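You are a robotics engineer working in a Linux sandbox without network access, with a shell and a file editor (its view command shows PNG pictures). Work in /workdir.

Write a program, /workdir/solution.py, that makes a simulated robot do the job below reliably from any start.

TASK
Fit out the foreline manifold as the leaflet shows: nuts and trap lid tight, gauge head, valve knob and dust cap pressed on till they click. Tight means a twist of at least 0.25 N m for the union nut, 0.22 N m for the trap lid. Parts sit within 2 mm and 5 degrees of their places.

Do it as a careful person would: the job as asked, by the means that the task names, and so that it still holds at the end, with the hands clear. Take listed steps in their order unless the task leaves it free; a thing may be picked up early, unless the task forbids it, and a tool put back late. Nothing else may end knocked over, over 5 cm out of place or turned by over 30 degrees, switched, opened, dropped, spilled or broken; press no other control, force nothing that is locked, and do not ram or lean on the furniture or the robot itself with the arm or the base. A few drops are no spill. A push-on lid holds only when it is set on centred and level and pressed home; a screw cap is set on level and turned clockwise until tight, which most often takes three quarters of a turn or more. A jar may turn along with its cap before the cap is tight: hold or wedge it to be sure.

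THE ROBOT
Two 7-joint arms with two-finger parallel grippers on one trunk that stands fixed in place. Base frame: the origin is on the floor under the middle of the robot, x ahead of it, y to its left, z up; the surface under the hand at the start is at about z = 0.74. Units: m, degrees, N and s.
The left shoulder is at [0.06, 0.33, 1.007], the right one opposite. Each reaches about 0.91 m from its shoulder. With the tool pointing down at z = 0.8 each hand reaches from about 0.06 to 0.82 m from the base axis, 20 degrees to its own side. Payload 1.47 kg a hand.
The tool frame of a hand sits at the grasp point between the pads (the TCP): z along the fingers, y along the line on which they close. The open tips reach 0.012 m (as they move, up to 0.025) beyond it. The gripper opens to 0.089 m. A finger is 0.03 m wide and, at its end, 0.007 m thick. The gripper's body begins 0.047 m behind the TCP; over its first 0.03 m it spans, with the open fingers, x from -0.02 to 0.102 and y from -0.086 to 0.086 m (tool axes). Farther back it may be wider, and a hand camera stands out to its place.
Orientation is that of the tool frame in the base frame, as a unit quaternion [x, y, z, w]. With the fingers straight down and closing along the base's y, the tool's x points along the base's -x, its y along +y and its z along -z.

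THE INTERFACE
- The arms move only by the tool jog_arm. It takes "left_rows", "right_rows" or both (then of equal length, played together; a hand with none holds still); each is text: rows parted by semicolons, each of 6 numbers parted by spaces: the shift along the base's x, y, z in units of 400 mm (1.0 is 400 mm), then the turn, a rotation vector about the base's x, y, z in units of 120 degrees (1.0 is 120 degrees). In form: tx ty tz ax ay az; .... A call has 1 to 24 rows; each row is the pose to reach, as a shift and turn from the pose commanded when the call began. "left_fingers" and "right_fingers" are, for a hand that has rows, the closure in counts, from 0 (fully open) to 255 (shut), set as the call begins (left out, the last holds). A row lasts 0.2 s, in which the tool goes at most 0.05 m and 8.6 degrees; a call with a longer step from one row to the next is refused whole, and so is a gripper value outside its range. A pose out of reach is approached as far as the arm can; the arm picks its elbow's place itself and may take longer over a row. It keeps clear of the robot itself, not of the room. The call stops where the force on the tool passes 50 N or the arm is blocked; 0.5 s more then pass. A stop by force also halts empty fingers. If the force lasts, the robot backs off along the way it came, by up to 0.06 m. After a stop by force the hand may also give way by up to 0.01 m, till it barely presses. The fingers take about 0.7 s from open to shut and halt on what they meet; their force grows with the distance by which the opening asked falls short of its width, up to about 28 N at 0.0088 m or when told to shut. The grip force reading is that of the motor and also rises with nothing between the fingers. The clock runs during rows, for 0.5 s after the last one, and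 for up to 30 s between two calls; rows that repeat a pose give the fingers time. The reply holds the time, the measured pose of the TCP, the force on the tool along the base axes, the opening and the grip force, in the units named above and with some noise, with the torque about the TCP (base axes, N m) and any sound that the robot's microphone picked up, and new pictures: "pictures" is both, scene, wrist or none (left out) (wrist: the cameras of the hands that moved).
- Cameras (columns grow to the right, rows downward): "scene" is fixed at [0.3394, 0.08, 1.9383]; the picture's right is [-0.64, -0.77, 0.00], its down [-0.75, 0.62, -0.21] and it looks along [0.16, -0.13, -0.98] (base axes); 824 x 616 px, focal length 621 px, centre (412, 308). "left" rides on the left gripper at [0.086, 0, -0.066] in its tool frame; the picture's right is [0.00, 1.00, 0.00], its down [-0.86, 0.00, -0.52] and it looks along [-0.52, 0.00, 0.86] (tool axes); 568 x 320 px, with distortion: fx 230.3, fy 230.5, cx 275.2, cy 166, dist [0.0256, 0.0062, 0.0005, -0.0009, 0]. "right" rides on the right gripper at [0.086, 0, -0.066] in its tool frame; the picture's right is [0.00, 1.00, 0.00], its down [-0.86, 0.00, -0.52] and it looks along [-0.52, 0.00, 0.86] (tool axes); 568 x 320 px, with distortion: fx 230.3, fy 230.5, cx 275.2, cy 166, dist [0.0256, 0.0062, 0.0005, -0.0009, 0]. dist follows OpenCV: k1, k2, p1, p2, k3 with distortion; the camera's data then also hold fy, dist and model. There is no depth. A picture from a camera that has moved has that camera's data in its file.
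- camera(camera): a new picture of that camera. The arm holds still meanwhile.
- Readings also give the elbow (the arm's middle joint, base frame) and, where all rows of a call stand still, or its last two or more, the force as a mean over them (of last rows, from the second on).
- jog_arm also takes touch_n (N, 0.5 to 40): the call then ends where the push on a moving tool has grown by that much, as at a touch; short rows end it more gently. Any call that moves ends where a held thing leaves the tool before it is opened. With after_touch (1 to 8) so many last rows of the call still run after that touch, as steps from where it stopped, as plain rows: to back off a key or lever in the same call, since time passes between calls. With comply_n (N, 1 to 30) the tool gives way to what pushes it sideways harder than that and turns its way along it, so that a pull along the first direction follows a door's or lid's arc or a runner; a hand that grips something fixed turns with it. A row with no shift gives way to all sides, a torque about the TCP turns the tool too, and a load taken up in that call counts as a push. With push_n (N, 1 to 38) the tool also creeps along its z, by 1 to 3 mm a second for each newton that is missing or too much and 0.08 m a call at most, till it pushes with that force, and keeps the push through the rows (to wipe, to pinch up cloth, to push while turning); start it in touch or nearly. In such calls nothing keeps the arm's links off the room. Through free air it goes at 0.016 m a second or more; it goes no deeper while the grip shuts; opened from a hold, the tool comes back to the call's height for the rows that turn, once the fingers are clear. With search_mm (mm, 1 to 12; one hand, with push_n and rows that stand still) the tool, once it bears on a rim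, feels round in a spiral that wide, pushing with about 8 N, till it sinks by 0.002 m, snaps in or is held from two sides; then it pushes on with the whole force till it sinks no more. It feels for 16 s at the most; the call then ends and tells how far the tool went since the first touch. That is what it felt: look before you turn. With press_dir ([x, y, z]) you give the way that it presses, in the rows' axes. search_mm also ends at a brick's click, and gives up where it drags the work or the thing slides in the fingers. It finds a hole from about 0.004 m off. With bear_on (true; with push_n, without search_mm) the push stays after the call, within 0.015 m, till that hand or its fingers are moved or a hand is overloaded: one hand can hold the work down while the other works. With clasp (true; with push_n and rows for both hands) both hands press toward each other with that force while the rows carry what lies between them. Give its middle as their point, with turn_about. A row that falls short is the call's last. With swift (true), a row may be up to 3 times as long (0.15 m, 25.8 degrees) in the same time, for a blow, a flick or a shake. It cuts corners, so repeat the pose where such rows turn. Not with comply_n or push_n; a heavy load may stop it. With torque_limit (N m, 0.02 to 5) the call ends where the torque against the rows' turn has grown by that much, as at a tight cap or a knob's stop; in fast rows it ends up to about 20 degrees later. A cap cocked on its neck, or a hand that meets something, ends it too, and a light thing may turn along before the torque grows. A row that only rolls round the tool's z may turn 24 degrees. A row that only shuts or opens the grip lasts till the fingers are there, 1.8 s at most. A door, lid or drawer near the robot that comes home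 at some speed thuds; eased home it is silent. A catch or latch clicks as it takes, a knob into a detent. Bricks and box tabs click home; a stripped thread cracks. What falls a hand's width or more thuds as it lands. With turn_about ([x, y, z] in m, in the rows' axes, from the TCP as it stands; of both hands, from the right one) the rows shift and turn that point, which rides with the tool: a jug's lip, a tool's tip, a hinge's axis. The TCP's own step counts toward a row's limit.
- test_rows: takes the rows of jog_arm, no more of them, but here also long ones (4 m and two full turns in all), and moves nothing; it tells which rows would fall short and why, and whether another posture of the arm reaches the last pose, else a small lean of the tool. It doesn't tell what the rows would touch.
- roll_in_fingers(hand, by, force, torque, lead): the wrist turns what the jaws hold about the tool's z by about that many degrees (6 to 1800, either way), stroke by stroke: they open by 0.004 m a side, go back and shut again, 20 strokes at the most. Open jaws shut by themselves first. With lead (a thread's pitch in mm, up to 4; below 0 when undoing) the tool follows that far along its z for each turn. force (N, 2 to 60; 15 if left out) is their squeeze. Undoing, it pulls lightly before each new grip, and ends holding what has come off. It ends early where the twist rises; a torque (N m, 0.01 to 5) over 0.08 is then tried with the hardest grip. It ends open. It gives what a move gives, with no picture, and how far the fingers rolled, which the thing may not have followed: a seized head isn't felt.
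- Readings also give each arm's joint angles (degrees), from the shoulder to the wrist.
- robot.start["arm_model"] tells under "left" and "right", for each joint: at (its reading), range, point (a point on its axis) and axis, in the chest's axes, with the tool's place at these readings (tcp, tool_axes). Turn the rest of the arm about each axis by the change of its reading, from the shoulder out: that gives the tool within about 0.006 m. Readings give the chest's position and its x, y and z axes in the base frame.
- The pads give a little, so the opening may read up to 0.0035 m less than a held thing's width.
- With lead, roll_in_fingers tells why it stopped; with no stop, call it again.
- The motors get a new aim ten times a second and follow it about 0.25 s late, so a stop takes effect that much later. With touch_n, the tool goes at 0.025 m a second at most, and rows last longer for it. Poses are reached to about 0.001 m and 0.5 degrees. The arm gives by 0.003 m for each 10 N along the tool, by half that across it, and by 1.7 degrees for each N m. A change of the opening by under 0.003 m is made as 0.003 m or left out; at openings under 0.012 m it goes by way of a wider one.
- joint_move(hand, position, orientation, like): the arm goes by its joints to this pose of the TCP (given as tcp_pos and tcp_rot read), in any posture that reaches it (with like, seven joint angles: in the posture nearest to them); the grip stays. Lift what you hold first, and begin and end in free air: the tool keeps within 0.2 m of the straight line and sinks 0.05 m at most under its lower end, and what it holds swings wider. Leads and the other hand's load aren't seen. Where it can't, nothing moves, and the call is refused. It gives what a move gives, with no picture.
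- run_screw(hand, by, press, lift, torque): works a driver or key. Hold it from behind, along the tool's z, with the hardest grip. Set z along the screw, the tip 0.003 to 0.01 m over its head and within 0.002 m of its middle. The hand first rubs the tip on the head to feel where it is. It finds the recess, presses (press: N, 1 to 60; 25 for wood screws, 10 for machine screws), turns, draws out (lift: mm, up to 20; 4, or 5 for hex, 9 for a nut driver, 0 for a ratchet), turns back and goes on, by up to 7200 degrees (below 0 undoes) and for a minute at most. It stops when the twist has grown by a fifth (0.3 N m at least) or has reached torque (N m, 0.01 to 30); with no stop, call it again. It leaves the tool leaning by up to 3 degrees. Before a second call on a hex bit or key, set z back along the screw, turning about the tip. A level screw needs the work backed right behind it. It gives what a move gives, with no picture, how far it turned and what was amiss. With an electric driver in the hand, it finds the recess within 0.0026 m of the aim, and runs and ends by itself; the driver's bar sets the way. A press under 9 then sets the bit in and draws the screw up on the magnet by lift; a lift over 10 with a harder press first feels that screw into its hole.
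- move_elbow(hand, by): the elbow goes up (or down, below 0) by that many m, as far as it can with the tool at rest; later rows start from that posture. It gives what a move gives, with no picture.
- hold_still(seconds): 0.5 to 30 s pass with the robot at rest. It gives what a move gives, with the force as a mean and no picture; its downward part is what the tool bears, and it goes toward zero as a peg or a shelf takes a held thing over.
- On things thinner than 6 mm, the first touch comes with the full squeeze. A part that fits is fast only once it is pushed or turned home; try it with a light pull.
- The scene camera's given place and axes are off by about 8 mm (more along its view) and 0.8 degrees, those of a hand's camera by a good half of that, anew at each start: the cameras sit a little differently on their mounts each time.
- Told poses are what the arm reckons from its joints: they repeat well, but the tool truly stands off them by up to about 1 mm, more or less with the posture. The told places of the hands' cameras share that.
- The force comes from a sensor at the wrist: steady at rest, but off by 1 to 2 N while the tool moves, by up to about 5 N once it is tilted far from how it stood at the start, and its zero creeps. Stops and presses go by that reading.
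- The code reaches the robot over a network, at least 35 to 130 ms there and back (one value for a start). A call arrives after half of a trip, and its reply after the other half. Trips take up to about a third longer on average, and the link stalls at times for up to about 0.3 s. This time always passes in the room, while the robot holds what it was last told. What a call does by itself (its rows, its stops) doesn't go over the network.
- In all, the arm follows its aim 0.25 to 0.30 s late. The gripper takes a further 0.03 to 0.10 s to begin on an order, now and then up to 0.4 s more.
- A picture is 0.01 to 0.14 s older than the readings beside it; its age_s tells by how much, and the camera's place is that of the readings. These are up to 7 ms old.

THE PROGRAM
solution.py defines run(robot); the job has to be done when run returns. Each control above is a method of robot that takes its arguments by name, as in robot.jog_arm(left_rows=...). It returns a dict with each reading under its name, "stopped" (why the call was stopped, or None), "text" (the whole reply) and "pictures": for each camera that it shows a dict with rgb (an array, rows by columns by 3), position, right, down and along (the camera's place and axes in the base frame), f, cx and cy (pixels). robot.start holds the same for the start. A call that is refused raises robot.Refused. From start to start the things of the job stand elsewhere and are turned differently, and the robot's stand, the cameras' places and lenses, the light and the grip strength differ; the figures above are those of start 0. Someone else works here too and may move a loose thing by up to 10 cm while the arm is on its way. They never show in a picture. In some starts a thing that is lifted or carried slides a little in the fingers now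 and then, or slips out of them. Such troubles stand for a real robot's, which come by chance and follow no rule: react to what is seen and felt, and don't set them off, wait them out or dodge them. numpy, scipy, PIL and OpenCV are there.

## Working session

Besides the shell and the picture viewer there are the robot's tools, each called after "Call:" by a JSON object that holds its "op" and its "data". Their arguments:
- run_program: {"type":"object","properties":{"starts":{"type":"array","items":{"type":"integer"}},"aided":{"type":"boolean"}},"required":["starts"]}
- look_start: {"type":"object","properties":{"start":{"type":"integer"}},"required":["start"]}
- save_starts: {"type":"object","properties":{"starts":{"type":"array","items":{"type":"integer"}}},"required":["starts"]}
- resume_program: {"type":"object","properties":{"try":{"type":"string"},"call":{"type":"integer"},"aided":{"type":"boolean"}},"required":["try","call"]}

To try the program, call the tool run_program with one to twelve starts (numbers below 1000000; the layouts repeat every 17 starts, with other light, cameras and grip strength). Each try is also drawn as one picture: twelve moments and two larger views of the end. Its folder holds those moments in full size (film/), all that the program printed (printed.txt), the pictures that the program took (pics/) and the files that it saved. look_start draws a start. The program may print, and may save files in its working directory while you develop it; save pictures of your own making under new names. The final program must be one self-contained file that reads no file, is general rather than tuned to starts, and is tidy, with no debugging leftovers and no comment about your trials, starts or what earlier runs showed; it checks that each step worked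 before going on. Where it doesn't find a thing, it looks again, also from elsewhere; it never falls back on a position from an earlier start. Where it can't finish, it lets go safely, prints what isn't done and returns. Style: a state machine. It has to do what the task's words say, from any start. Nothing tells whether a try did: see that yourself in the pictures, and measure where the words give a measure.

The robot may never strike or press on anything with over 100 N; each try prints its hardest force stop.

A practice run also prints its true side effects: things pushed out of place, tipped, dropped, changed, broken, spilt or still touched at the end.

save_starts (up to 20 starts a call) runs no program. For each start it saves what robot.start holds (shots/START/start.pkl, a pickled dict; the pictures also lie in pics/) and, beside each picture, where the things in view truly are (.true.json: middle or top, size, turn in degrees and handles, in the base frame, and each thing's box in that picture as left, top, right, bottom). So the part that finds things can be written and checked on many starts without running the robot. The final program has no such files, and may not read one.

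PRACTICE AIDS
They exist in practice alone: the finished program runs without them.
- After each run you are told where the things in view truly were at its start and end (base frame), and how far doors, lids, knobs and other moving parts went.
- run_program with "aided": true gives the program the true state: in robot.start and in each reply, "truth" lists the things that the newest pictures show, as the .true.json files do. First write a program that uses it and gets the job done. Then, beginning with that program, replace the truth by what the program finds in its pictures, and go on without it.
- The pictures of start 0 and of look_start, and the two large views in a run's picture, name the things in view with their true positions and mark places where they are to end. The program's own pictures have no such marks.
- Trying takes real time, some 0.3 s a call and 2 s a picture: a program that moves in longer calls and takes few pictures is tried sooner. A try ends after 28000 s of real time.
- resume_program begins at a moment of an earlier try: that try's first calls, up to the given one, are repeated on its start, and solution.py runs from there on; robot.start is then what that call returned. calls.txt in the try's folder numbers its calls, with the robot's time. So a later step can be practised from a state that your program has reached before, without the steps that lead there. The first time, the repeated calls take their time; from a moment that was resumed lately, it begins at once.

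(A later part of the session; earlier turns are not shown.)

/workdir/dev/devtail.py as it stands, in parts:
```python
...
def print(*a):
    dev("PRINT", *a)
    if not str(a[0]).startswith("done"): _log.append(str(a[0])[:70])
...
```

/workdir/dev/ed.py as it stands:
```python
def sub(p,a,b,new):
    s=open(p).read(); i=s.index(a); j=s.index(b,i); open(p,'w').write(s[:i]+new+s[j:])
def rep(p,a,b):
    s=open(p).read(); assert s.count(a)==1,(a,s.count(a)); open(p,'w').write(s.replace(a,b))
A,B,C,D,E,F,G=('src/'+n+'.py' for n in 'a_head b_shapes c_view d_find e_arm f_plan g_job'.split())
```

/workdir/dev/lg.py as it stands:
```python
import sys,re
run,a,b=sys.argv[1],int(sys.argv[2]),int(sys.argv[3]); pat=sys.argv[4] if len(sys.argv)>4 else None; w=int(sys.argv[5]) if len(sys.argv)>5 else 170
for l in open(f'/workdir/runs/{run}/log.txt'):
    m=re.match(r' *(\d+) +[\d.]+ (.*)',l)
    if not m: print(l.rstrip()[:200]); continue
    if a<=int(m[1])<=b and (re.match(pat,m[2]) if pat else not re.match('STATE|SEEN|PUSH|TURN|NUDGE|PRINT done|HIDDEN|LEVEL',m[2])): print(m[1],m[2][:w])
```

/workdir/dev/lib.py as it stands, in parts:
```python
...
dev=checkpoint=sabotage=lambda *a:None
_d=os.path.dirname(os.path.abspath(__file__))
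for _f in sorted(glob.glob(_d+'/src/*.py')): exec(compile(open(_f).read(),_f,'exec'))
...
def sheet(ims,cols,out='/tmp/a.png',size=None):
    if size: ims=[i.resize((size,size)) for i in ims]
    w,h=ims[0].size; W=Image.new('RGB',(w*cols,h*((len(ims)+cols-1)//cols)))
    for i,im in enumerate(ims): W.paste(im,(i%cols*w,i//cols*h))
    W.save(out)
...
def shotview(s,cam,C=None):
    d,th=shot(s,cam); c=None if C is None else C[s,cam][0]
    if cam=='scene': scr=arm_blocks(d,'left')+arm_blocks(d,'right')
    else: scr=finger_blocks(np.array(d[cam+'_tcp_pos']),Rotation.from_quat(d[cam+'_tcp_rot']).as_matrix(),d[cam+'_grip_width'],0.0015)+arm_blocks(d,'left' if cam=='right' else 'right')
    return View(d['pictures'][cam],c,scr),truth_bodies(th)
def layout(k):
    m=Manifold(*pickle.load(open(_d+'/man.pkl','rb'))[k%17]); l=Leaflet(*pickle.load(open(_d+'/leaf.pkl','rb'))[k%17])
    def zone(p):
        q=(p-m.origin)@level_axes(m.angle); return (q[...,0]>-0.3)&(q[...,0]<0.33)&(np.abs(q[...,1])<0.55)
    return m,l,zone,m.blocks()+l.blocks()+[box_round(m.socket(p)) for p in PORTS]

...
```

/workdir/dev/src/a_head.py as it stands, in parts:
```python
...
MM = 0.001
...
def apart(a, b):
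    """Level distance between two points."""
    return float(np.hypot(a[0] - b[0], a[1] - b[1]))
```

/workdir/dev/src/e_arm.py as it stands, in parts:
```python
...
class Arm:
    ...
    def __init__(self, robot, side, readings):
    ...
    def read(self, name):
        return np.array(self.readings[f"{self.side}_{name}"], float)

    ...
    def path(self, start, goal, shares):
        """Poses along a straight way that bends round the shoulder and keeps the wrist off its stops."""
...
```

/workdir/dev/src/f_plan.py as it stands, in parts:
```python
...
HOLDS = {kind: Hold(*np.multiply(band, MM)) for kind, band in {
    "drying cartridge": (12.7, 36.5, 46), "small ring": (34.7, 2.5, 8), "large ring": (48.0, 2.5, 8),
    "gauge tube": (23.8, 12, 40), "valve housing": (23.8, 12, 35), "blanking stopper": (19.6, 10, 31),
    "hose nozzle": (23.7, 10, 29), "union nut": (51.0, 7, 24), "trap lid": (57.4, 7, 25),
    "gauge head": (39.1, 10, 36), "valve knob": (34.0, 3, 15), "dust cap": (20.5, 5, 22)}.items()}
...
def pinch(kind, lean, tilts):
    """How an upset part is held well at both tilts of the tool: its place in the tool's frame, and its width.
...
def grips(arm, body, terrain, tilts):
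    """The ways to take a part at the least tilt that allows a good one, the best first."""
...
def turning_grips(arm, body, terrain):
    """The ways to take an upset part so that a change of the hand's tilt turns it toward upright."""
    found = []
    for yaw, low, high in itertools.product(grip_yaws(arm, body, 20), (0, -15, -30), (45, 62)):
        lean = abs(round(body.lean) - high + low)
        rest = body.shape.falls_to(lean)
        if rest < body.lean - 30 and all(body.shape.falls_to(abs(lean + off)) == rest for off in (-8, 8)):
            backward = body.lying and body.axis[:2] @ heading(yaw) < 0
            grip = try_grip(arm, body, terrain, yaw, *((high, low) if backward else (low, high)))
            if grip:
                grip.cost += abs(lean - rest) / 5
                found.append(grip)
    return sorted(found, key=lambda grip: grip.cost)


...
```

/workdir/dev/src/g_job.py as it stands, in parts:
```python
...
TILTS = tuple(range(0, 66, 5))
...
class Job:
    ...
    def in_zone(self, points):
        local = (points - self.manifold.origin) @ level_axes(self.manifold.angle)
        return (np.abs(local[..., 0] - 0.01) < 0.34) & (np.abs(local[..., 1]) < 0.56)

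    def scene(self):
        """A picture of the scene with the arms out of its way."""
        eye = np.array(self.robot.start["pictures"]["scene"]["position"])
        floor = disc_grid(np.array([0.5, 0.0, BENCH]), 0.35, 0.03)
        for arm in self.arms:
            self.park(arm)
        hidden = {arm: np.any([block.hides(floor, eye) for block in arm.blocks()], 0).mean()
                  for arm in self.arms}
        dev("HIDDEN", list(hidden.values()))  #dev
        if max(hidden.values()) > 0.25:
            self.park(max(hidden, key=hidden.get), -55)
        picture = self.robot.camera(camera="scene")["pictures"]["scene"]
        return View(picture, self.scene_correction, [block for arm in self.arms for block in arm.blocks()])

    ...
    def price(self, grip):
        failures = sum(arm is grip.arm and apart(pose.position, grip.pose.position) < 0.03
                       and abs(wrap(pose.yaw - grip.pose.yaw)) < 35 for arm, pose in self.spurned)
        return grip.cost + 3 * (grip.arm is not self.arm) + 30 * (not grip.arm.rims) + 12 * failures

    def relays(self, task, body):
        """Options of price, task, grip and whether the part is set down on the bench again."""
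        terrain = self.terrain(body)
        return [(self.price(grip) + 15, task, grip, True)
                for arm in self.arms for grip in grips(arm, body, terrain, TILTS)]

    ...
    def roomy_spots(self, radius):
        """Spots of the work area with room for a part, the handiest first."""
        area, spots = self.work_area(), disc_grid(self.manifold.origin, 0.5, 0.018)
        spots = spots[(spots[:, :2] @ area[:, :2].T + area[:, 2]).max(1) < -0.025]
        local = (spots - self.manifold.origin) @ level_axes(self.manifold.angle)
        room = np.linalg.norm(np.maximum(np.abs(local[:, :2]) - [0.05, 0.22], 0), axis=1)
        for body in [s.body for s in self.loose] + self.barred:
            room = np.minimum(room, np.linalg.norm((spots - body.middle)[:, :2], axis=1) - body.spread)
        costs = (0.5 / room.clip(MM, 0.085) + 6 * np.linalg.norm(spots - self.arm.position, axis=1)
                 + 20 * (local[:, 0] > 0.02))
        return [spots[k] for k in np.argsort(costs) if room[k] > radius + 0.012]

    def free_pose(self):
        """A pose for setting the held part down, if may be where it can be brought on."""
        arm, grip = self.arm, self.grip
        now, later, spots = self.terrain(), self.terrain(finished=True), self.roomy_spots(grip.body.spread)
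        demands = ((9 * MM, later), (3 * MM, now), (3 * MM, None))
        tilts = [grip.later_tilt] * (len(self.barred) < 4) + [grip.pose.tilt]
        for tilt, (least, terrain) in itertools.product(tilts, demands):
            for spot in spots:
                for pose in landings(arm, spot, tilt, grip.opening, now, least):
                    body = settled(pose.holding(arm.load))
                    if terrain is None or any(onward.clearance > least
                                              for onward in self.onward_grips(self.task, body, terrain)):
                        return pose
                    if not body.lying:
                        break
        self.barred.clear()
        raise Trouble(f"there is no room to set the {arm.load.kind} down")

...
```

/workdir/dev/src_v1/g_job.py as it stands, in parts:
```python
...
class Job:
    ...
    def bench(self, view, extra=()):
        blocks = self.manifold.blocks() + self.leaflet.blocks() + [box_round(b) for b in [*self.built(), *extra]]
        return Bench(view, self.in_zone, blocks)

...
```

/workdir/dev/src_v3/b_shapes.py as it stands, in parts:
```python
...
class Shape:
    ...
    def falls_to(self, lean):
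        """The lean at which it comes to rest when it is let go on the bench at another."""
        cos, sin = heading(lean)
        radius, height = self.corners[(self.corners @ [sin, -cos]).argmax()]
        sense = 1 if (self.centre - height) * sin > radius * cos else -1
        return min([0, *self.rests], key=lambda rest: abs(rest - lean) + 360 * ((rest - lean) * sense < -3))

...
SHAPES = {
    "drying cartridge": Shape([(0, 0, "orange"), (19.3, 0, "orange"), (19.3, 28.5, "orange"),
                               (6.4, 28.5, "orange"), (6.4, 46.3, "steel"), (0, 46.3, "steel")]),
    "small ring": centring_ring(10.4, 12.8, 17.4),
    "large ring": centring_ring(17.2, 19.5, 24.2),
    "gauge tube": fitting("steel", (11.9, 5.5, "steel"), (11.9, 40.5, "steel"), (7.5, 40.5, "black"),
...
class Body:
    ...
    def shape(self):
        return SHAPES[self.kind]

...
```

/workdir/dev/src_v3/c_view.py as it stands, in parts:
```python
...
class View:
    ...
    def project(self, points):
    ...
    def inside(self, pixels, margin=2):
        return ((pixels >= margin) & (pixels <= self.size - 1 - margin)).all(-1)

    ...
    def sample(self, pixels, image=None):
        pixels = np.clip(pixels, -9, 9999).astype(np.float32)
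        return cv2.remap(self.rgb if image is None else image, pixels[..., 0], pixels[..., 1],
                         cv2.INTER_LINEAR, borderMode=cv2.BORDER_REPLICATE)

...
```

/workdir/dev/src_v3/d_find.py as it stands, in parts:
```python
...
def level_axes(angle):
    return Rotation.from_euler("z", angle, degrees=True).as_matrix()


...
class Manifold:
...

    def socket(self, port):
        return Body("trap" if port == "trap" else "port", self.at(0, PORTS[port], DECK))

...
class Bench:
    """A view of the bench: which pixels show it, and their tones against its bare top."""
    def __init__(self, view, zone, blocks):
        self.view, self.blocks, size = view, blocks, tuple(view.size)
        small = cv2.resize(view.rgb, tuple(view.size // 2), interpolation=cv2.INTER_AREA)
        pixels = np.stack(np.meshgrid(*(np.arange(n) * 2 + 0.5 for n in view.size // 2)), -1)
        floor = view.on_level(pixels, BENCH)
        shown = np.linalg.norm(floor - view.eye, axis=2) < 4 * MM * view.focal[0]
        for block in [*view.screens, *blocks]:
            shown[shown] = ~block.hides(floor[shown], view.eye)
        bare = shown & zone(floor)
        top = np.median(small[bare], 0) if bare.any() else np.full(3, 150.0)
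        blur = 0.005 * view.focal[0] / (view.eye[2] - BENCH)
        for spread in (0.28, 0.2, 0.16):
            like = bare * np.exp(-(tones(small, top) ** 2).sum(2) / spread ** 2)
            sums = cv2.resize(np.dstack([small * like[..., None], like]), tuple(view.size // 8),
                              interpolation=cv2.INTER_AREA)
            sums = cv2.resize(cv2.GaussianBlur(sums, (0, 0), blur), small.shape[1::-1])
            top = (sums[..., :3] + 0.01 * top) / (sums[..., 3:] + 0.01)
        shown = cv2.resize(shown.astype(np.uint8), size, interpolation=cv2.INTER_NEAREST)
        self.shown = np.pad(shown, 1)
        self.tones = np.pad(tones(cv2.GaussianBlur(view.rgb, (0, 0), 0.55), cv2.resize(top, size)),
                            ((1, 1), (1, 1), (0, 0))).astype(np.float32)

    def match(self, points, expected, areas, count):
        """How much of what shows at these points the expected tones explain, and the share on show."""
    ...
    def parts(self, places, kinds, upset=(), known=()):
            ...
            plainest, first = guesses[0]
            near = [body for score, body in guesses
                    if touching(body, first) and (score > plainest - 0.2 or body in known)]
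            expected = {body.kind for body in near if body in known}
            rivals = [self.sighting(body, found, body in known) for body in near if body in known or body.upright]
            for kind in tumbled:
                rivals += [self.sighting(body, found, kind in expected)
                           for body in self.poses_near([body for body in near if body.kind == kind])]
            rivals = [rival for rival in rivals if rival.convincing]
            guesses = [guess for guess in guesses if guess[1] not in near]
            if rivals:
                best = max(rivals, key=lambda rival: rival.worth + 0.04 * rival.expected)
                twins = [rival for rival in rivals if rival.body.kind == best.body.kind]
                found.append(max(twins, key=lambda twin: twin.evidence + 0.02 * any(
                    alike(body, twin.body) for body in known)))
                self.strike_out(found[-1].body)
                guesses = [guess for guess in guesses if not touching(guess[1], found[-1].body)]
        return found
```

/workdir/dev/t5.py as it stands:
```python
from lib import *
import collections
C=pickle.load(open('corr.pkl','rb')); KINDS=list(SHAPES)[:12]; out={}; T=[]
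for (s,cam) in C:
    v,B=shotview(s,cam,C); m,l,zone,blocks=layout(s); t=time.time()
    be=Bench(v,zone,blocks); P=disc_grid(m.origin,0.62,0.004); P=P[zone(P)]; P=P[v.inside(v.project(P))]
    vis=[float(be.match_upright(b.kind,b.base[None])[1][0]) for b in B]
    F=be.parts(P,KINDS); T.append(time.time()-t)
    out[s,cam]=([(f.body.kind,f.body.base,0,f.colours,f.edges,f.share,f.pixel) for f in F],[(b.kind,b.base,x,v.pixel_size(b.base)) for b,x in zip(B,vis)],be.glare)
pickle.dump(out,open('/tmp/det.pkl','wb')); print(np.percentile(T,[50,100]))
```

View /tmp/a.png

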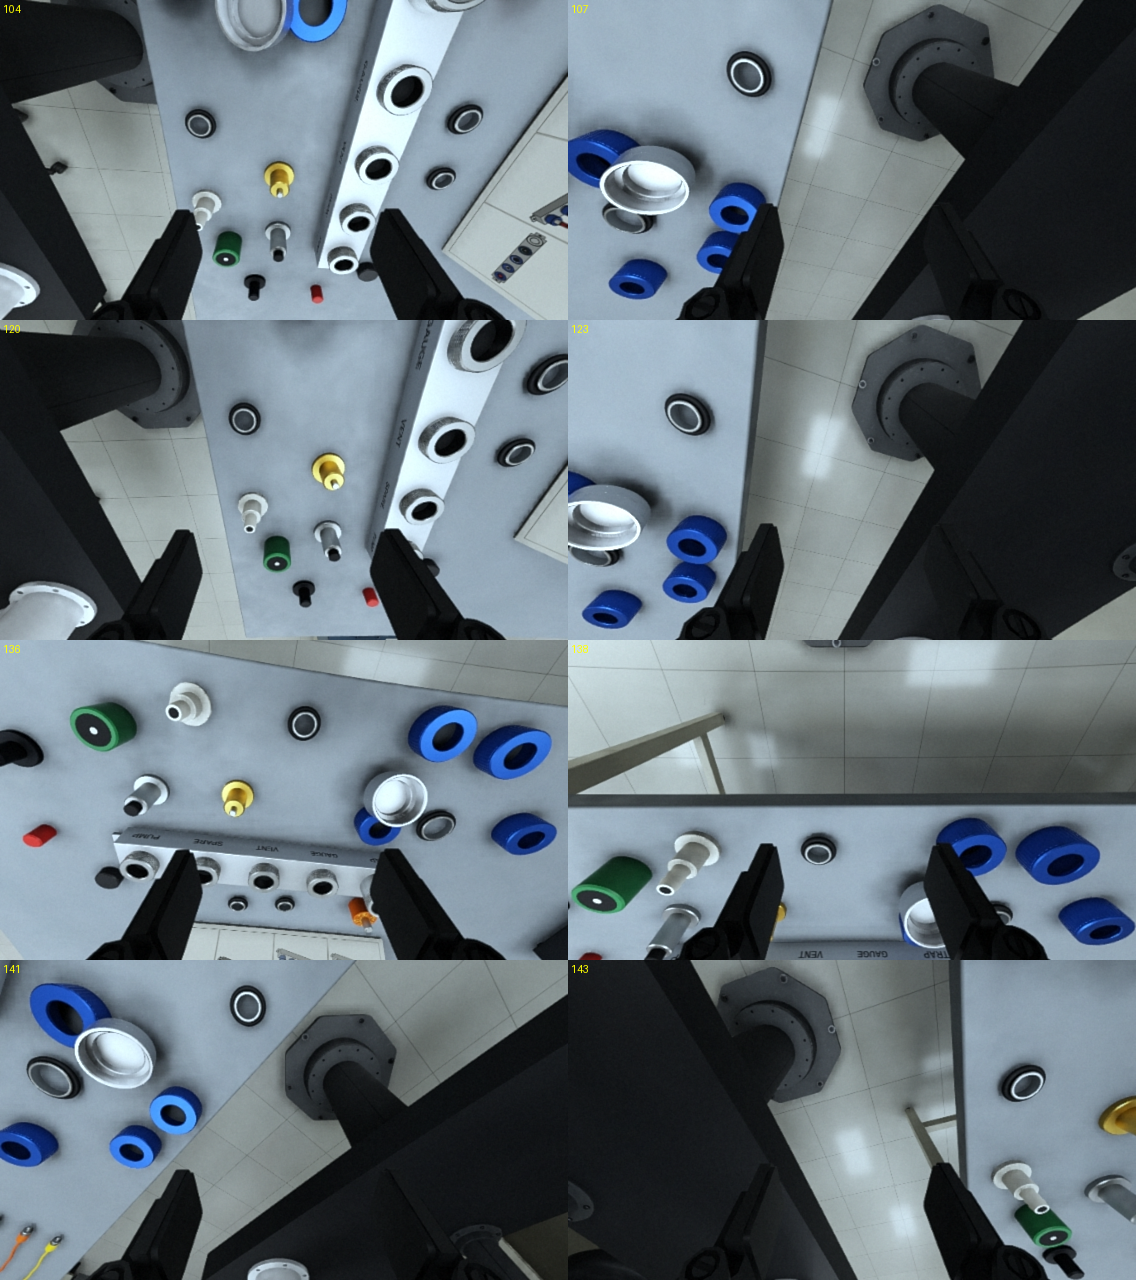

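```bash
cd /workdir/dev; python - <<'E'
import re,glob,ast
for run,a,b in (('56',100,190),('58',58,204),('60',184,285),('52',204,300),('55',190,420),('59',60,127)):
    print('==',run); last=None
    for l in open(f'../runs/021_start{run}/log.txt'):
        m=re.match(r' *(\d+) +[\d.]+ (.*)',l)
        if not m or not a<=int(m[1])<=b: continue
        if m[2].startswith('SEEN'):
            s=[x[1:] for x in ast.literal_eval(m[2][5:]) if x[0]=='trap lid']
            if s: print(m[1],s)
        elif re.match('SABO|HELD|DOWN|EPIS',m[2]): print(m[1],m[2][:70])
E
```

```text
== 56
100 SABOTAGE drop [0.5169 0.006  0.8175]
104 [([0.3351, 0.0095], 90, 0.69, 0.38, 1.0)]
120 [([0.2921, 0.0726], 90, 0.63, 0.49, 0.5), ([0.2869, -0.0193], 90, 0.67, 0.37, 1.0)]
136 [([0.3595, 0.0181], 90, 0.61, 0.64, 0.65)]
141 [([0.275, 0.0258], 90, 0.69, 0.36, 1.0), ([0.2805, -0.0751], 90, 0.66, 0.43, 1.0)]
156 [([0.2952, -0.0221], 90, 0.74, 0.46, 1.0), ([0.4889, 0.1034], 180, 0.84, 0.42, 0.83)]
158 [([0.4881, 0.1026], 180, 0.82, 0.28, 0.91)]
163 HELD trap lid w 0.0580 [ -0.2   0.  -13.2]
169 DOWN False [0.4996 0.0236 0.7365] 118 62 0 [ 45.6  48.2 -11.2 141.2  -
178 DOWN True [ 0.4632 -0.0658  0.7402] 180 0 75 [ 52.2  34.1  -8.5 105.1 
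182 [([0.3351, -0.0043], 90, 0.71, 0.45, 0.59), ([0.4722, -0.0595], 180, 0.84, 0.47, 0.96)]
187 HELD trap lid w 0.0576 [  0.1   0.  -13.8]
188 EPISODE dust cap drop
== 58
58 [([0.6741, -0.4582], 0, 1.06, 0.58, 1.0)]
58 EPISODE trap lid drop
66 [([0.638, -0.5232], 0, 0.86, 0.36, 1.0)]
68 [([0.6383, -0.523], 0, 1.04, 0.4, 1.0)]
73 HELD trap lid w 0.0580 [ 0.  -0.  28.5]
79 DOWN True [ 0.5488 -0.1663  0.7402] 0 0 75 [  2.   27.1  17.  117.9 -1
87 [([0.548, -0.1674], 0, 0.79, 0.37, 1.0)]
92 HELD trap lid w 0.0580 [ 0.5  0.1 28. ]
96 SABOTAGE drop [ 0.549  -0.1667  0.8215]
102 [([0.4961, -0.1151], 180, 0.73, 0.52, 1.0)]
104 [([0.3889, -0.0359], 90, 0.59, 0.58, 0.97), ([0.496, -0.1158], 180, 0.63, 0.45, 1.0)]
109 HELD trap lid w 0.0576 [  0.6   0.  -13.4]
115 DOWN True [ 0.4948 -0.1665  0.7406] 118 62 0 [ 39.6  49.3 -18.3 153.2 
121 [([0.5231, -0.1498], 180, 0.88, 0.46, 1.0)]
123 [([0.5235, -0.1502], 180, 0.92, 0.49, 1.0)]
128 HELD trap lid w 0.0576 [  0.1  -0.  -13.3]
133 DOWN True [ 0.4944 -0.1668  0.7397] 118 62 0 [ 34.7  48.7 -13.7 153.  
139 [([0.5186, -0.1517], 180, 0.89, 0.48, 1.0)]
141 [([0.5194, -0.152], 180, 0.92, 0.46, 1.0)]
146 HELD trap lid w 0.0576 [  0.6  -0.  -13.8]
151 DOWN True [ 0.495  -0.1668  0.7402] 118 62 0 [ 13.5  47.4   6.7 153.1 
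157 [([0.515, -0.1575], 180, 0.85, 0.44, 1.0)]
159 [([0.5148, -0.1568], 180, 0.84, 0.51, 1.0)]
164 HELD trap lid w 0.0576 [  0.6  -0.1 -14. ]
169 DOWN True [ 0.4941 -0.1664  0.7401] 118 62 0 [-17.6  57.7  36.4 153.  
175 [([0.5268, -0.1558], 180, 0.86, 0.46, 1.0)]
177 [([0.5268, -0.1555], 180, 0.85, 0.52, 1.0), ([0.3982, -0.2013], 90, 0.63, 0.53, 0.84)]
182 HELD trap lid w 0.0576 [ -1.   -0.  -13.4]
187 DOWN True [ 0.567  -0.1665  0.7395] 117 62 -40 [  21.    28.9   12.8  
191 [([0.5963, -0.1837], 180, 0.83, 0.48, 1.0)]
193 [([0.5968, -0.1833], 180, 0.87, 0.52, 1.0)]
198 HELD trap lid w 0.0571 [  0.2  -0.  -14. ]
203 DOWN True [ 0.5667 -0.1662  0.7397] 118 62 -40 [  25.6   28.6    7.7  
== 60
184 EPISODE trap lid drop
187 [([0.5052, -0.3316], 0, 0.99, 0.53, 1.0)]
190 [([0.5054, -0.3326], 0, 0.52, 0.36, 1.0)]
195 HELD trap lid w 0.0580 [-0.1  0.  28.3]
201 DOWN True [0.4493 0.182  0.7397] 0 0 40 [ 37.   49.7  21.7  80.5 -20.4
209 [([0.4496, 0.1818], 0, 0.56, 0.3, 1.0)]
214 HELD trap lid w 0.0580 [ 0.1 -0.1 28.7]
218 SABOTAGE drop [0.5223 0.3256 0.8373]
220 [([0.4575, 0.3031], 129, 0.67, 0.47, 1.0)]
222 [([0.4566, 0.3025], 129, 0.75, 0.37, 1.0)]
224 [([0.4567, 0.3028], 129, 0.74, 0.35, 1.0)]
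228 [([0.3097, 0.221], 90, 0.67, 0.46, 1.0)]
231 [([0.2907, 0.0792], 90, 0.66, 0.44, 1.0), ([0.2592, 0.1668], 129, 0.66, 0.55, 1.0)]
236 [([0.2536, 0.1675], 90, 0.59, 0.36, 1.0), ([0.2751, 0.0875], 90, 0.64, 0.41, 1.0)]
238 [([0.2843, 0.1396], 90, 0.6, 0.39, 1.0), ([0.2853, 0.1046], 90, 0.52, 0.61, 0.43)]
241 [([0.2684, 0.1492], 90, 0.57, 0.35, 1.0), ([0.2736, 0.0723], 90, 0.66, 0.47, 0.99)]
262 [([0.2724, 0.1189], 90, 0.73, 0.54, 0.74), ([0.2799, 0.0186], 90, 0.7, 0.45, 1.0)]
285 [([0.2915, -0.128], 90, 0.73, 0.53, 1.0)]
285 EPISODE gauge head flip
== 52
204 EPISODE trap lid drop
206 [([0.6516, -0.3284], 0, 0.7, 0.41, 1.0)]
211 HELD trap lid w 0.0580 [ 0.2 -0.1 28.1]
217 DOWN True [ 0.4496 -0.1422  0.7403] 0 0 0 [  9.5  14.9  15.6 136.7  -8
224 [([0.4489, -0.1426], 0, 0.73, 0.4, 1.0)]
229 HELD trap lid w 0.0572 [ 0.1  0.  28.6]
233 SABOTAGE drop [ 0.4492 -0.1415  0.8143]
239 [([0.3966, -0.1426], 129, 0.66, 0.61, 1.0)]
241 [([0.3976, -0.143], 129, 0.77, 0.51, 0.93)]
245 [([0.3973, -0.1426], 129, 0.59, 0.57, 0.96)]
249 [([0.3977, -0.1426], 129, 0.62, 0.56, 0.96)]
253 [([0.3978, -0.1427], 129, 0.61, 0.57, 0.96)]
257 [([0.3973, -0.1427], 129, 0.59, 0.57, 0.96)]
261 [([0.3975, -0.1427], 129, 0.61, 0.56, 0.96)]
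265 [([0.3975, -0.1428], 129, 0.6, 0.57, 0.96)]
269 [([0.3973, -0.1429], 129, 0.59, 0.57, 0.96)]
273 [([0.3973, -0.143], 129, 0.6, 0.54, 0.96)]
277 [([0.3975, -0.1426], 129, 0.59, 0.58, 0.96)]
281 [([0.3975, -0.1428], 129, 0.6, 0.57, 0.96)]
285 [([0.3977, -0.1426], 129, 0.6, 0.57, 0.96)]
289 [([0.3974, -0.1428], 129, 0.6, 0.54, 0.96)]
293 [([0.3974, -0.1425], 129, 0.6, 0.52, 0.96)]
297 [([0.3975, -0.1427], 129, 0.59, 0.55, 0.96)]
== 55
195 EPISODE union nut drop
205 HELD union nut w 0.0513 [ 0.4  0.  29.4]
210 DOWN True [ 0.5857 -0.0298  0.7395] 0 0 0 [33.8 45.8  0.7 83.7 -0.7 50
212 EPISODE trap lid drop
219 [([0.7247, -0.3841], 0, 0.55, 0.31, 1.0)]
224 HELD trap lid w 0.0575 [-0.6  0.1 28.3]
229 DOWN True [ 0.6933 -0.3533  0.7402] 1 0 0 [-0.6 45.6 -1.9 84.1  1.4 50
233 [([0.693, -0.3531], 0, 1.01, 0.36, 1.0)]
238 HELD trap lid w 0.0580 [ 0.6  0.  28.1]
243 DOWN True [ 0.6928 -0.3535  0.7403] 0 0 0 [-1.1 45.2 -1.3 84.9  1.2 50
247 [([0.6927, -0.3532], 0, 1.0, 0.39, 1.0)]
252 HELD trap lid w 0.0580 [-0.3 -0.  28.9]
257 DOWN True [ 0.6936 -0.3533  0.7405] 0 0 0 [-1.4 45.3 -0.9 84.6  0.9 50
261 [([0.6932, -0.3535], 0, 1.01, 0.37, 1.0)]
266 HELD trap lid w 0.0580 [ 0.1  0.  28.6]
271 DOWN True [ 0.6929 -0.3536  0.7404] 0 0 0 [-1.7 45.1 -0.6 85.   0.6 49
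275 [([0.6927, -0.3535], 0, 1.01, 0.39, 1.0)]
280 HELD trap lid w 0.0575 [ 0.4 -0.  28.4]
285 DOWN True [ 0.6932 -0.3533  0.7403] 0 0 0 [-1.8 45.3 -0.4 84.7  0.3 50
289 [([0.6931, -0.3535], 0, 1.01, 0.39, 1.0)]
294 HELD trap lid w 0.0575 [ 0.1  0.  28. ]
299 DOWN True [ 0.6932 -0.3534  0.7403] 0 0 0 [-2.  45.4 -0.2 84.4  0.1 50
303 [([0.693, -0.3537], 0, 1.01, 0.39, 1.0)]
308 HELD trap lid w 0.0573 [ 0.1 -0.1 28.3]
313 DOWN True [ 0.6932 -0.3529  0.7405] 0 0 0 [-1.9 45.2 -0.1 84.8 -0.2 49
317 [([0.6935, -0.3532], 0, 1.01, 0.39, 1.0)]
322 HELD trap lid w 0.0573 [ 0.6  0.1 28.2]
327 DOWN True [ 0.6937 -0.3539  0.74  ] 0 0 0 [-2.3 45.3  0.1 84.6  0.  50
331 [([0.6939, -0.3539], 0, 1.01, 0.39, 1.0)]
336 HELD trap lid w 0.0573 [ 0.1 -0.1 28.5]
341 DOWN True [ 0.6934 -0.3533  0.7404] 0 0 0 [-2.2 45.3  0.2 84.6 -0.3 50
345 [([0.6932, -0.3536], 0, 1.01, 0.38, 1.0)]
350 HELD trap lid w 0.0575 [ 0.3 -0.  28.3]
355 DOWN True [ 0.6934 -0.3541  0.7405] 0 0 0 [-2.3 45.1  0.2 85.  -0.3 49
359 [([0.6933, -0.3541], 0, 1.01, 0.39, 1.0)]
364 HELD trap lid w 0.0580 [-0.1 -0.1 28.1]
369 DOWN True [ 0.6933 -0.3535  0.7403] 0 0 0 [-2.2 45.2  0.2 84.8 -0.4 49
373 [([0.6939, -0.3537], 0, 1.01, 0.37, 1.0)]
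378 HELD trap lid w 0.0580 [ 0.4  0.1 28.4]
383 DOWN True [ 0.6929 -0.3535  0.7399] 1 0 0 [-2.2 45.3  0.2 84.5 -0.6 50
387 [([0.6928, -0.353], 0, 1.01, 0.38, 1.0)]
392 HELD trap lid w 0.0580 [ 0.6 -0.1 27.9]
397 DOWN True [ 0.6927 -0.3534  0.74  ] 0 0 0 [-2.5 45.1  0.4 85.1 -0.4 49
401 [([0.6922, -0.3536], 0, 1.01, 0.4, 1.0)]
406 HELD trap lid w 0.0580 [-0.1  0.1 28.4]
411 DOWN True [ 0.6932 -0.3536  0.7406] 1 0 0 [-2.2 45.4  0.3 84.3 -0.6 50
415 [([0.6928, -0.3534], 0, 1.01, 0.37, 1.0)]
420 HELD trap lid w 0.0575 [ 0.  0. 28.]
== 59
92 [([0.4548, -0.4625], 0, 1.08, 0.51, 1.0)]
92 EPISODE trap lid drop
99 [([0.4538, -0.4629], 0, 0.54, 0.43, 1.0)]
104 HELD trap lid w 0.0576 [-0.4  0.1 28.3]
111 DOWN True [ 0.4437 -0.418   0.7403] 0 0 40 [-37.8   9.9  23.8 144.5  -
115 [([0.4449, -0.418], 0, 1.05, 0.4, 1.0)]
120 HELD trap lid w 0.0580 [-0.2  0.1 28.2]
125 DOWN True [ 0.4442 -0.4179  0.7403] 0 0 40 [-36.9   9.7  22.9 144.7  -
127 EPISODE valve housing drop
```

```bash
cd /workdir/dev; cat > f1.py <<'E'
from lib import *
C=pickle.load(open('corr.pkl','rb')); ims=[]
for s in range(17):
    v,th=shotview(s,'scene',C); m,l,z,b=layout(s)
    xs,ys=np.arange(-0.5,0.6,0.005),np.arange(-0.9,0.9,0.005)
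    P=m.origin+np.stack(np.meshgrid(xs,ys,[0],indexing='ij'),-1)[:,:,0]
    im=v.sample(v.project(P))*v.inside(v.project(P))[...,None]
    I=Image.fromarray(im[::-1,::-1].astype(np.uint8)); D=ImageDraw.Draw(I); D.text((2,2),str(s),fill=(255,255,0))
    for x in (-0.33,-0.23): D.line([0,(0.6-x)/0.005,20,(0.6-x)/0.005],fill=(255,0,0))
    ims.append(I); loc=np.array([t.base-m.origin for t in th]); print(s,m.origin[:2],loc.min(0)[:2].round(3),loc.max(0)[:2].round(3))
sheet(ims,4)
E
python f1.py
```

```text
0 [ 0.674 -0.13 ] [-0.184 -0.305] [0.199 0.385]
1 [0.574 0.02 ] [-0.235 -0.311] [0.178 0.362]
2 [0.526 0.07 ] [-0.239 -0.378] [0.118 0.427]
3 [ 0.624 -0.03 ] [-0.2   -0.359] [0.174 0.407]
4 [ 0.674 -0.03 ] [-0.181 -0.378] [0.111 0.378]
5 [ 0.624 -0.03 ] [-0.205 -0.283] [0.112 0.326]
6 [ 0.624 -0.13 ] [-0.175 -0.368] [0.096 0.407]
7 [ 0.675 -0.13 ] [-0.203 -0.324] [0.092 0.414]
8 [ 0.426 -0.13 ] [-0.187 -0.317] [0.131 0.404]
9 [0.574 0.02 ] [-0.186 -0.282] [0.133 0.383]
10 [ 0.674 -0.08 ] [-0.202 -0.367] [0.222 0.319]
11 [0.624 0.02 ] [-0.206 -0.332] [0.09  0.421]
12 [ 0.574 -0.03 ] [-0.178 -0.363] [0.117 0.404]
13 [ 0.674 -0.13 ] [-0.176 -0.378] [0.109 0.379]
14 [ 0.624 -0.43 ] [-0.197 -0.38 ] [0.116 0.354]
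15 [ 0.674 -0.03 ] [-0.211 -0.373] [0.141 0.419]
16 [ 0.674 -0.08 ] [-0.194 -0.337] [0.151 0.395]
```

View /tmp/a.png

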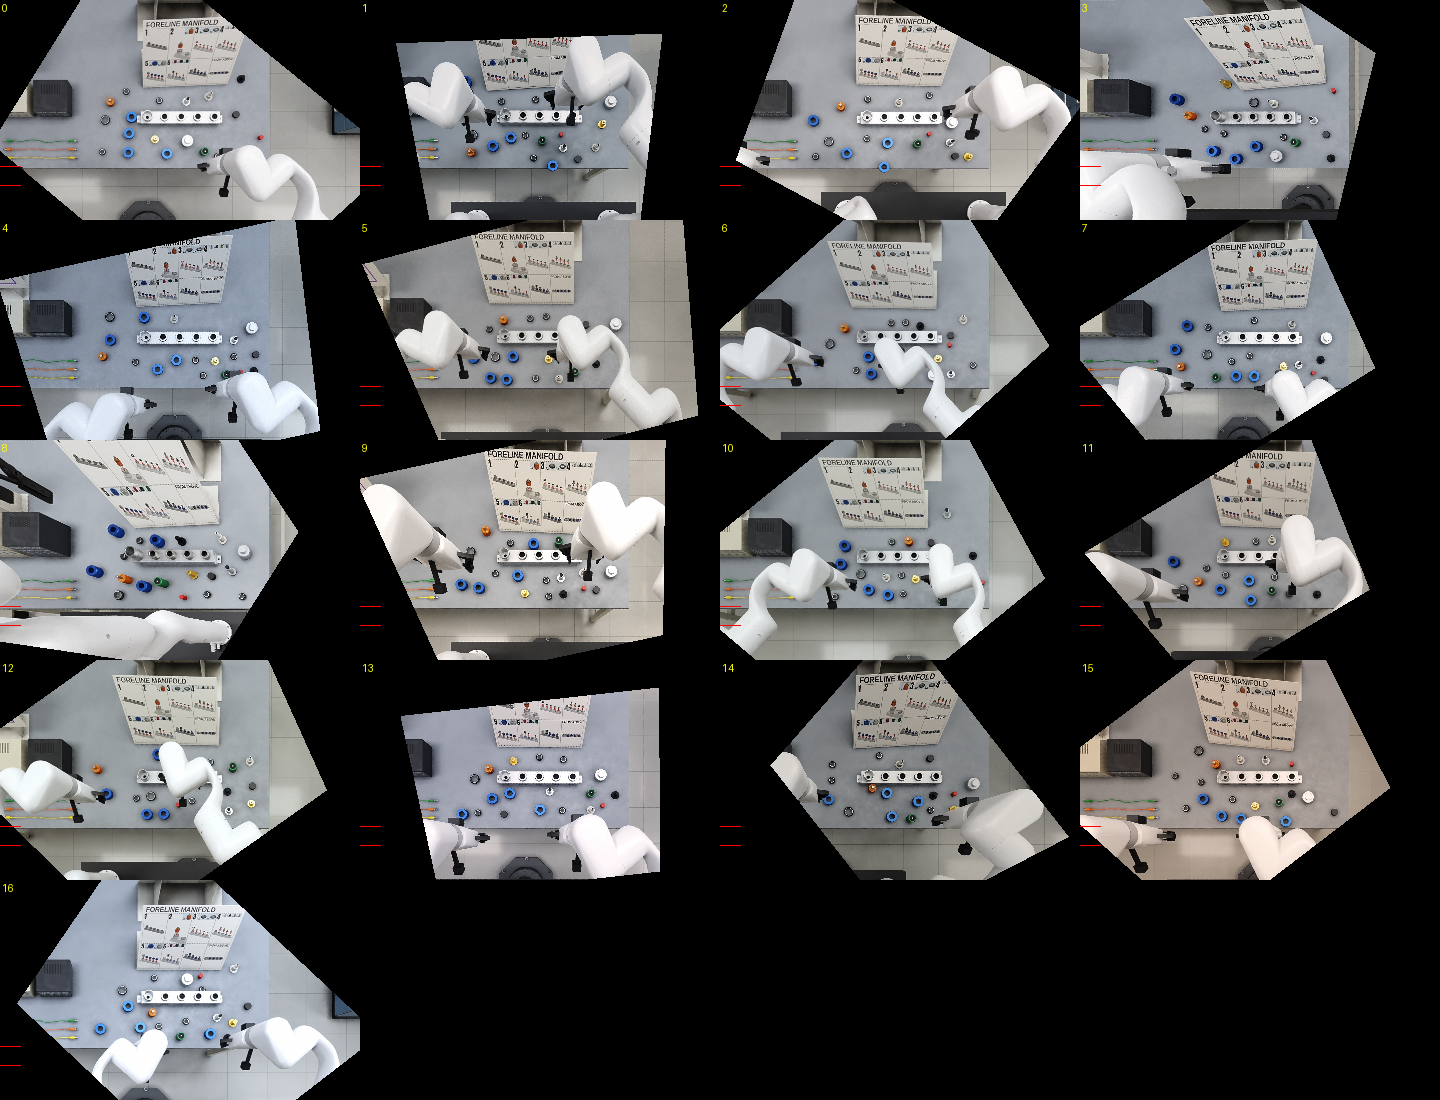

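```bash
cd /workdir/dev; grep -n "in_zone\|zone" src/*.py u*.py p*.py t5.py | cut -c1-170; cat p2.py; python lg.py 021_start55 441 680 'CHOSE|PRINT set|DOWN|SABO' 150 | head -24
```

```text
src/d_find.py:190:    def __init__(self, view, zone, blocks):
src/d_find.py:198:        bare = shown & zone(floor)
src/g_job.py:142:    def in_zone(self, points):
src/g_job.py:163:        bench = Bench(view, self.in_zone, blocks + [box_round(body) for body in [*self.built(), *extra]])
src/g_job.py:165:        places = places[self.in_zone(places) & view.inside(view.project(places))]
u1.py:6:def mkbench(job,v): return Bench(v,job.in_zone,job.manifold.blocks()+job.leaflet.blocks()+[box_round(b) for b in job.built()])
t5.py:5:    v,B=shotview(s,cam,C); m,l,zone,blocks=layout(s); t=time.time()
t5.py:6:    be=Bench(v,zone,blocks); P=disc_grid(m.origin,0.62,0.004); P=P[zone(P)]; P=P[v.inside(v.project(P))]
from p1 import *
import copy
rng=np.random.default_rng(int(sys.argv[1])); STEP={k:s for s,k,p in LEAFLET_STEPS}; res=[]
for k in range(int(sys.argv[1])%2,17,2):
    base=mkjob(k); out=[]
    for kind in rng.choice([q for q in HOLDS if 'ring' not in q],4,replace=False):
        job=mkjob(k); t0=time.time()
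        for t in job.tasks:
            if t.step<STEP[kind]:
                t.body=job.on_port(t,FITS[t.kind].home); t.done=True; job.loose=[s for s in job.loose if s.body.kind!=t.kind]
        task=[t for t in job.tasks if t.kind==kind][0]; old=[s for s in job.loose if s.body.kind==kind][0]; job.loose.remove(old)
        lean=rng.choice([r for r in SHAPES[kind].rests if r<180 or kind in('union nut','trap lid','gauge head','valve knob','dust cap')])
        while True:
            b=resting(kind,old.body.base+np.append(heading(rng.uniform(0,360))*rng.uniform(0.01,0.09),0),lean,rng.uniform(0,360))
            if job.terrain().clearance(b.edges(b.middle+UP,0.004)[0])>1*MM: break
        log=[]
        for it in range(8):
            job.loose.append(Sighting(b,1,0.7,1))
            if b.upright: break
            job.task=task; opts=[(job.price(g),task,g,True) for g in job.onward_grips(task,b,job.terrain(b))]
            if not any(o[0]<18 for o in opts): opts+=job.relays(task,b)
            if not opts: log.append('NOGRIP r%.2f'%min(apart(a.shoulder,b.middle) for a in job.arms)); break
            g=job.grip=min(opts,key=lambda o:o[0])[2]; arm=job.arm=g.arm; setpose(arm,g.pose); arm.take_up(b); job.loose=job.loose_but(b)
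            try: pose=job.free_pose(); log.append('%d>%d%s'%(g.pose.tilt,pose.tilt,'' if pose.tilt==g.later_tilt else 'NOLAND'))
            except Trouble: log.append('NOROOM'); break
            b=settled(pose.holding(arm.load)); arm.load=None; setpose(arm,pose)
        res.append(b.upright); out.append('%s%d:%s%s %.0fs'%(kind.split()[1],lean,','.join(log),'' if b.upright else ' !!',time.time()-t0))
    print(k,' | '.join(out),flush=True)
print(np.mean(res))
441 CHOSE trap lid on the trap port right [ 0.6929 -0.3538  0.74  ] lean 0 yaw 18 tilt 0 clr 19.1 cost 3.9 relay 0
441 CHOSE drying cartridge on the trap port left [0.585  0.3482 0.74  ] lean 0 yaw 22 tilt 0 clr 16.5 cost 4.0  0
455 SABOTAGE drop [ 0.6207 -0.3539  0.8127]
461 CHOSE drying cartridge on the trap port right [ 0.6368 -0.3796  0.74  ] lean 0 yaw 5 tilt 0 clr 17.3 cost 3.8 relay 0
472 DOWN True [ 0.6213 -0.3532  0.74  ] 1 0 0 [ -4.6  29.3   2.5 105.9  -2.   44.8   1.4]
474 CHOSE drying cartridge on the trap port right [ 0.6213 -0.3532  0.74  ] lean 0 yaw -2 tilt 0 clr 27.3 cost 3.8 relay 0
484 DOWN True [ 0.6934 -0.3535  0.7805] 0 0 0 [-4.4 38.7  3.  82.9 -2.2 58.3  1.4]
485 PRINT setback: the bench is not free there
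489 DOWN True [ 0.6572 -0.3     0.7395] 1 0 0 [-0.7 35.5  4.4 95.5 -3.6 49.1  2.4]
491 CHOSE drying cartridge on the trap port right [ 0.6572 -0.3     0.74  ] lean 0 yaw 3 tilt 0 clr 43.9 cost 3.8 relay 0
502 DOWN True [ 0.6577 -0.2997  0.7401] 1 0 0 [-0.9 35.3  4.6 96.1 -3.5 48.2  2.1]
504 CHOSE drying cartridge on the trap port right [ 0.6577 -0.2997  0.74  ] lean 0 yaw 3 tilt 0 clr 43.7 cost 3.8 relay 0
515 DOWN True [ 0.621  -0.3537  0.7399] 1 0 0 [ -4.9  29.2   2.7 105.9  -1.9  44.8   1.2]
517 CHOSE drying cartridge on the trap port right [ 0.621  -0.3537  0.74  ] lean 0 yaw -2 tilt 0 clr 26.9 cost 3.8 relay 0
528 DOWN True [ 0.6577 -0.2992  0.7399] 0 0 0 [-0.9 35.6  4.7 95.7 -3.8 48.8  2.6]
530 CHOSE drying cartridge on the trap port right [ 0.6577 -0.2992  0.74  ] lean 0 yaw 3 tilt 0 clr 43.3 cost 3.8 relay 0
541 DOWN True [ 0.6569 -0.2993  0.7398] 0 0 0 [-1.1 35.6  4.9 95.5 -3.7 49.2  2.4]
543 CHOSE drying cartridge on the trap port right [ 0.6569 -0.2993  0.74  ] lean 0 yaw 3 tilt 0 clr 43.4 cost 3.8 relay 0
554 DOWN True [ 0.6572 -0.2992  0.7398] 0 0 0 [-1.2 35.7  4.9 95.5 -3.6 49.   2.3]
556 CHOSE drying cartridge on the trap port right [ 0.6572 -0.2992  0.74  ] lean 0 yaw 3 tilt 0 clr 43.3 cost 3.8 relay 0
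567 DOWN True [ 0.6572 -0.299   0.7402] 0 0 0 [-1.1 35.6  4.8 95.5 -3.7 49.1  2.3]
569 CHOSE drying cartridge on the trap port right [ 0.6572 -0.299   0.74  ] lean 0 yaw 3 tilt 0 clr 43.2 cost 3.8 relay 0
580 DOWN True [ 0.6568 -0.3     0.7399] 0 0 0 [-1.  35.7  4.7 95.5 -3.9 49.2  2.5]
582 CHOSE drying cartridge on the trap port right [ 0.6568 -0.3     0.74  ] lean 0 yaw 3 tilt 0 clr 43.9 cost 3.8 relay 0
```

```bash
cd /workdir/dev; python - <<'E'
from ed import *
rep(D,'''    def socket(self, port):''','''    def from_edge(self, points):
        """How far places are within the edges of the bench that it is bolted to, or of its part of that bench."""
        local = ((points - self.origin) @ level_axes(self.angle))[..., :2]
        return np.minimum(local - (-0.245, -0.45), (0.35, 0.56) - local).min(-1)

    def socket(self, port):''')
rep(D,'''    def __init__(self, view, zone, blocks):''','''    def __init__(self, view, manifold, blocks):''')
rep(D,'''        bare = shown & zone(floor)''','''        bare = shown & (manifold.from_edge(floor) > 0)''')
rep(D,'''        self.view, self.blocks, size = view, blocks, tuple(view.size)''','''        self.view, self.manifold, self.blocks, size = view, manifold, blocks, tuple(view.size)''')
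rep(D,'''            rivals = [rival for rival in rivals if rival.convincing]
''','''            rivals = [rival for rival in rivals if rival.convincing and not (
                rival.body.lying and self.manifold.from_edge(rival.body.foot) < 0.6 * rival.body.spread)]
''')
sub(G,'    def in_zone(self, points):','    def scene(self):','')
rep(G,'Bench(view, self.in_zone,','Bench(view, self.manifold,')
rep(G,'places[self.in_zone(places) & view','places[(self.manifold.from_edge(places) > -0.02) & view')
rep(G,'''        costs = (0.5 / room.clip(MM, 0.085) + 6 * np.linalg.norm(spots - self.arm.position, axis=1)
                 + 20 * (local[:, 0] > 0.02))
''','''        costs = (0.5 / room.clip(MM, 0.085) + 0.4 / self.manifold.from_edge(spots).clip(MM, 0.14)
                 + 6 * np.linalg.norm(spots - self.arm.position, axis=1) + 20 * (local[:, 0] > 0.02))
''')
rep(G,'''        for tilt, (least, terrain) in itertools.product(tilts, demands):
            for spot in spots:
''','''        port = self.manifold.socket(self.task.port).base
        for tilt, (least, terrain) in itertools.product(tilts, demands):
            for spot in spots if terrain else sorted(spots, key=lambda spot: apart(spot, port)):
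''')
rep(G,'''        return [(self.price(grip) + 15, task, grip, True)
                for arm in self.arms for grip in grips(arm, body, terrain, TILTS)]''','''        return [(self.price(grip) + 15 + 3 * task.tries * (task.port not in arm.rims), task, grip, True)
                for arm in self.arms for grip in grips(arm, body, terrain, TILTS)]''')
rep(F,'''        if rest < body.lean - 30 and all(body.shape.falls_to(abs(lean + off)) == rest for off in (-8, 8)):
''','''        if rest < min(body.lean - 30, lean + 6) and all(body.shape.falls_to(abs(lean + off)) == rest
                                                        for off in (-8, 8)):
''')
E
sed -i 's/job.in_zone/job.manifold/' u1.py; python - <<'E'
import os; os.chdir('/workdir/dev')
exec(open('lib.py').read().replace("os.path.dirname(os.path.abspath(__file__))","'/workdir/dev'"))
for k in HOLDS:
    s=SHAPES[k]; print(k,s.rests,round(s.centre*1e3,1),[(l,s.falls_to(l)) for l in range(0,181,1) if l==0 or s.falls_to(l)!=s.falls_to(l-1)])
    for lean in s.rests:
        o=[]
        for low,high in itertools.product((0,-15,-30),(45,62)):
            l=abs(lean-high+low); rest=s.falls_to(l)
            if rest<min(lean-30,l+6) and all(s.falls_to(abs(l+off))==rest for off in(-8,8)): o.append((low,high,rest,'F'*bool(pinch(k,lean,(low,high)))+'B'*bool(lean<170 and pinch(k,-lean,(high,low)))))
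        print('   ',lean,o)
E
```

```text
drying cartridge [90, 126, 180] 16.0 [(0, 0), (51, 90), (123, 126), (169, 180)]
    90 [(0, 62, 0, 'FB'), (-15, 45, 0, 'FB'), (-15, 62, 0, 'FB'), (-30, 45, 0, 'FB'), (-30, 62, 0, 'FB')]
    126 [(-30, 62, 0, 'FB')]
    180 [(0, 45, 126, 'F'), (-15, 62, 90, 'F'), (-30, 45, 90, 'F'), (-30, 62, 90, 'F')]
small ring [180] 5.6 [(0, 0), (90, 180)]
    180 []
large ring [180] 5.6 [(0, 0), (90, 180)]
    180 []
gauge tube [103, 180] 20.9 [(0, 0), (44, 103), (167, 180)]
    103 [(-15, 62, 0, 'FB'), (-30, 45, 0, 'FB'), (-30, 62, 0, 'FB')]
    180 [(0, 45, 103, 'F'), (0, 62, 103, 'F'), (-15, 45, 103, 'F'), (-15, 62, 103, 'F'), (-30, 45, 103, 'F')]
valve housing [105] 16.8 [(0, 0), (50, 105)]
    105 [(-15, 62, 0, 'FB'), (-30, 45, 0, 'FB'), (-30, 62, 0, 'FB')]
blanking stopper [111, 180] 12.7 [(0, 0), (58, 111), (152, 180)]
    111 [(0, 62, 0, 'FB'), (-15, 62, 0, 'FB'), (-30, 45, 0, 'FB'), (-30, 62, 0, 'FB')]
    180 [(0, 45, 111, 'F'), (0, 62, 111, 'F'), (-15, 45, 111, 'F')]
hose nozzle [106, 180] 17.6 [(0, 0), (49, 106), (169, 180)]
    106 [(-15, 62, 0, 'FB'), (-30, 45, 0, 'FB'), (-30, 62, 0, 'FB')]
    180 [(0, 45, 106, 'F'), (0, 62, 106, 'F'), (-15, 45, 106, 'F'), (-15, 62, 106, 'F'), (-30, 45, 106, 'F')]
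union nut [90, 180] 14.9 [(0, 0), (61, 90), (110, 180)]
    90 [(0, 45, 0, 'FB'), (0, 62, 0, 'FB'), (-15, 45, 0, 'FB'), (-15, 62, 0, 'FB'), (-30, 45, 0, 'FB'), (-30, 62, 0, 'FB')]
    180 [(-30, 62, 90, 'F')]
trap lid [90, 129, 180] 23.2 [(0, 0), (52, 90), (95, 129), (136, 180)]
    90 [(0, 62, 0, 'FB'), (-15, 45, 0, 'FB'), (-15, 62, 0, 'FB'), (-30, 45, 0, 'FB'), (-30, 62, 0, 'FB')]
    129 [(-30, 62, 0, 'FB')]
    180 []
gauge head [90, 180] 19.1 [(0, 0), (46, 90), (131, 180)]
    90 [(0, 62, 0, 'FB'), (-15, 45, 0, 'FB'), (-15, 62, 0, 'FB'), (-30, 45, 0, 'FB'), (-30, 62, 0, 'FB')]
    180 [(0, 62, 90, 'F'), (-15, 45, 90, 'F'), (-15, 62, 90, 'F'), (-30, 45, 90, 'F'), (-30, 62, 90, 'F')]
valve knob [90, 180] 7.9 [(0, 0), (66, 90), (113, 180)]
    90 [(0, 45, 0, 'FB'), (0, 62, 0, 'FB'), (-15, 45, 0, 'FB'), (-15, 62, 0, 'FB'), (-30, 45, 0, 'FB'), (-30, 62, 0, 'FB')]
    180 [(-15, 62, 90, 'F'), (-30, 62, 90, 'F')]
dust cap [90, 180] 12.7 [(0, 0), (40, 90), (134, 180)]
    90 [(0, 62, 0, 'FB'), (-15, 45, 0, 'FB'), (-15, 62, 0, 'FB'), (-30, 45, 0, 'FB'), (-30, 62, 0, 'FB')]
    180 [(0, 62, 90, 'F'), (-15, 45, 90, 'F'), (-15, 62, 90, 'F'), (-30, 45, 90, 'F'), (-30, 62, 90, 'F')]
```

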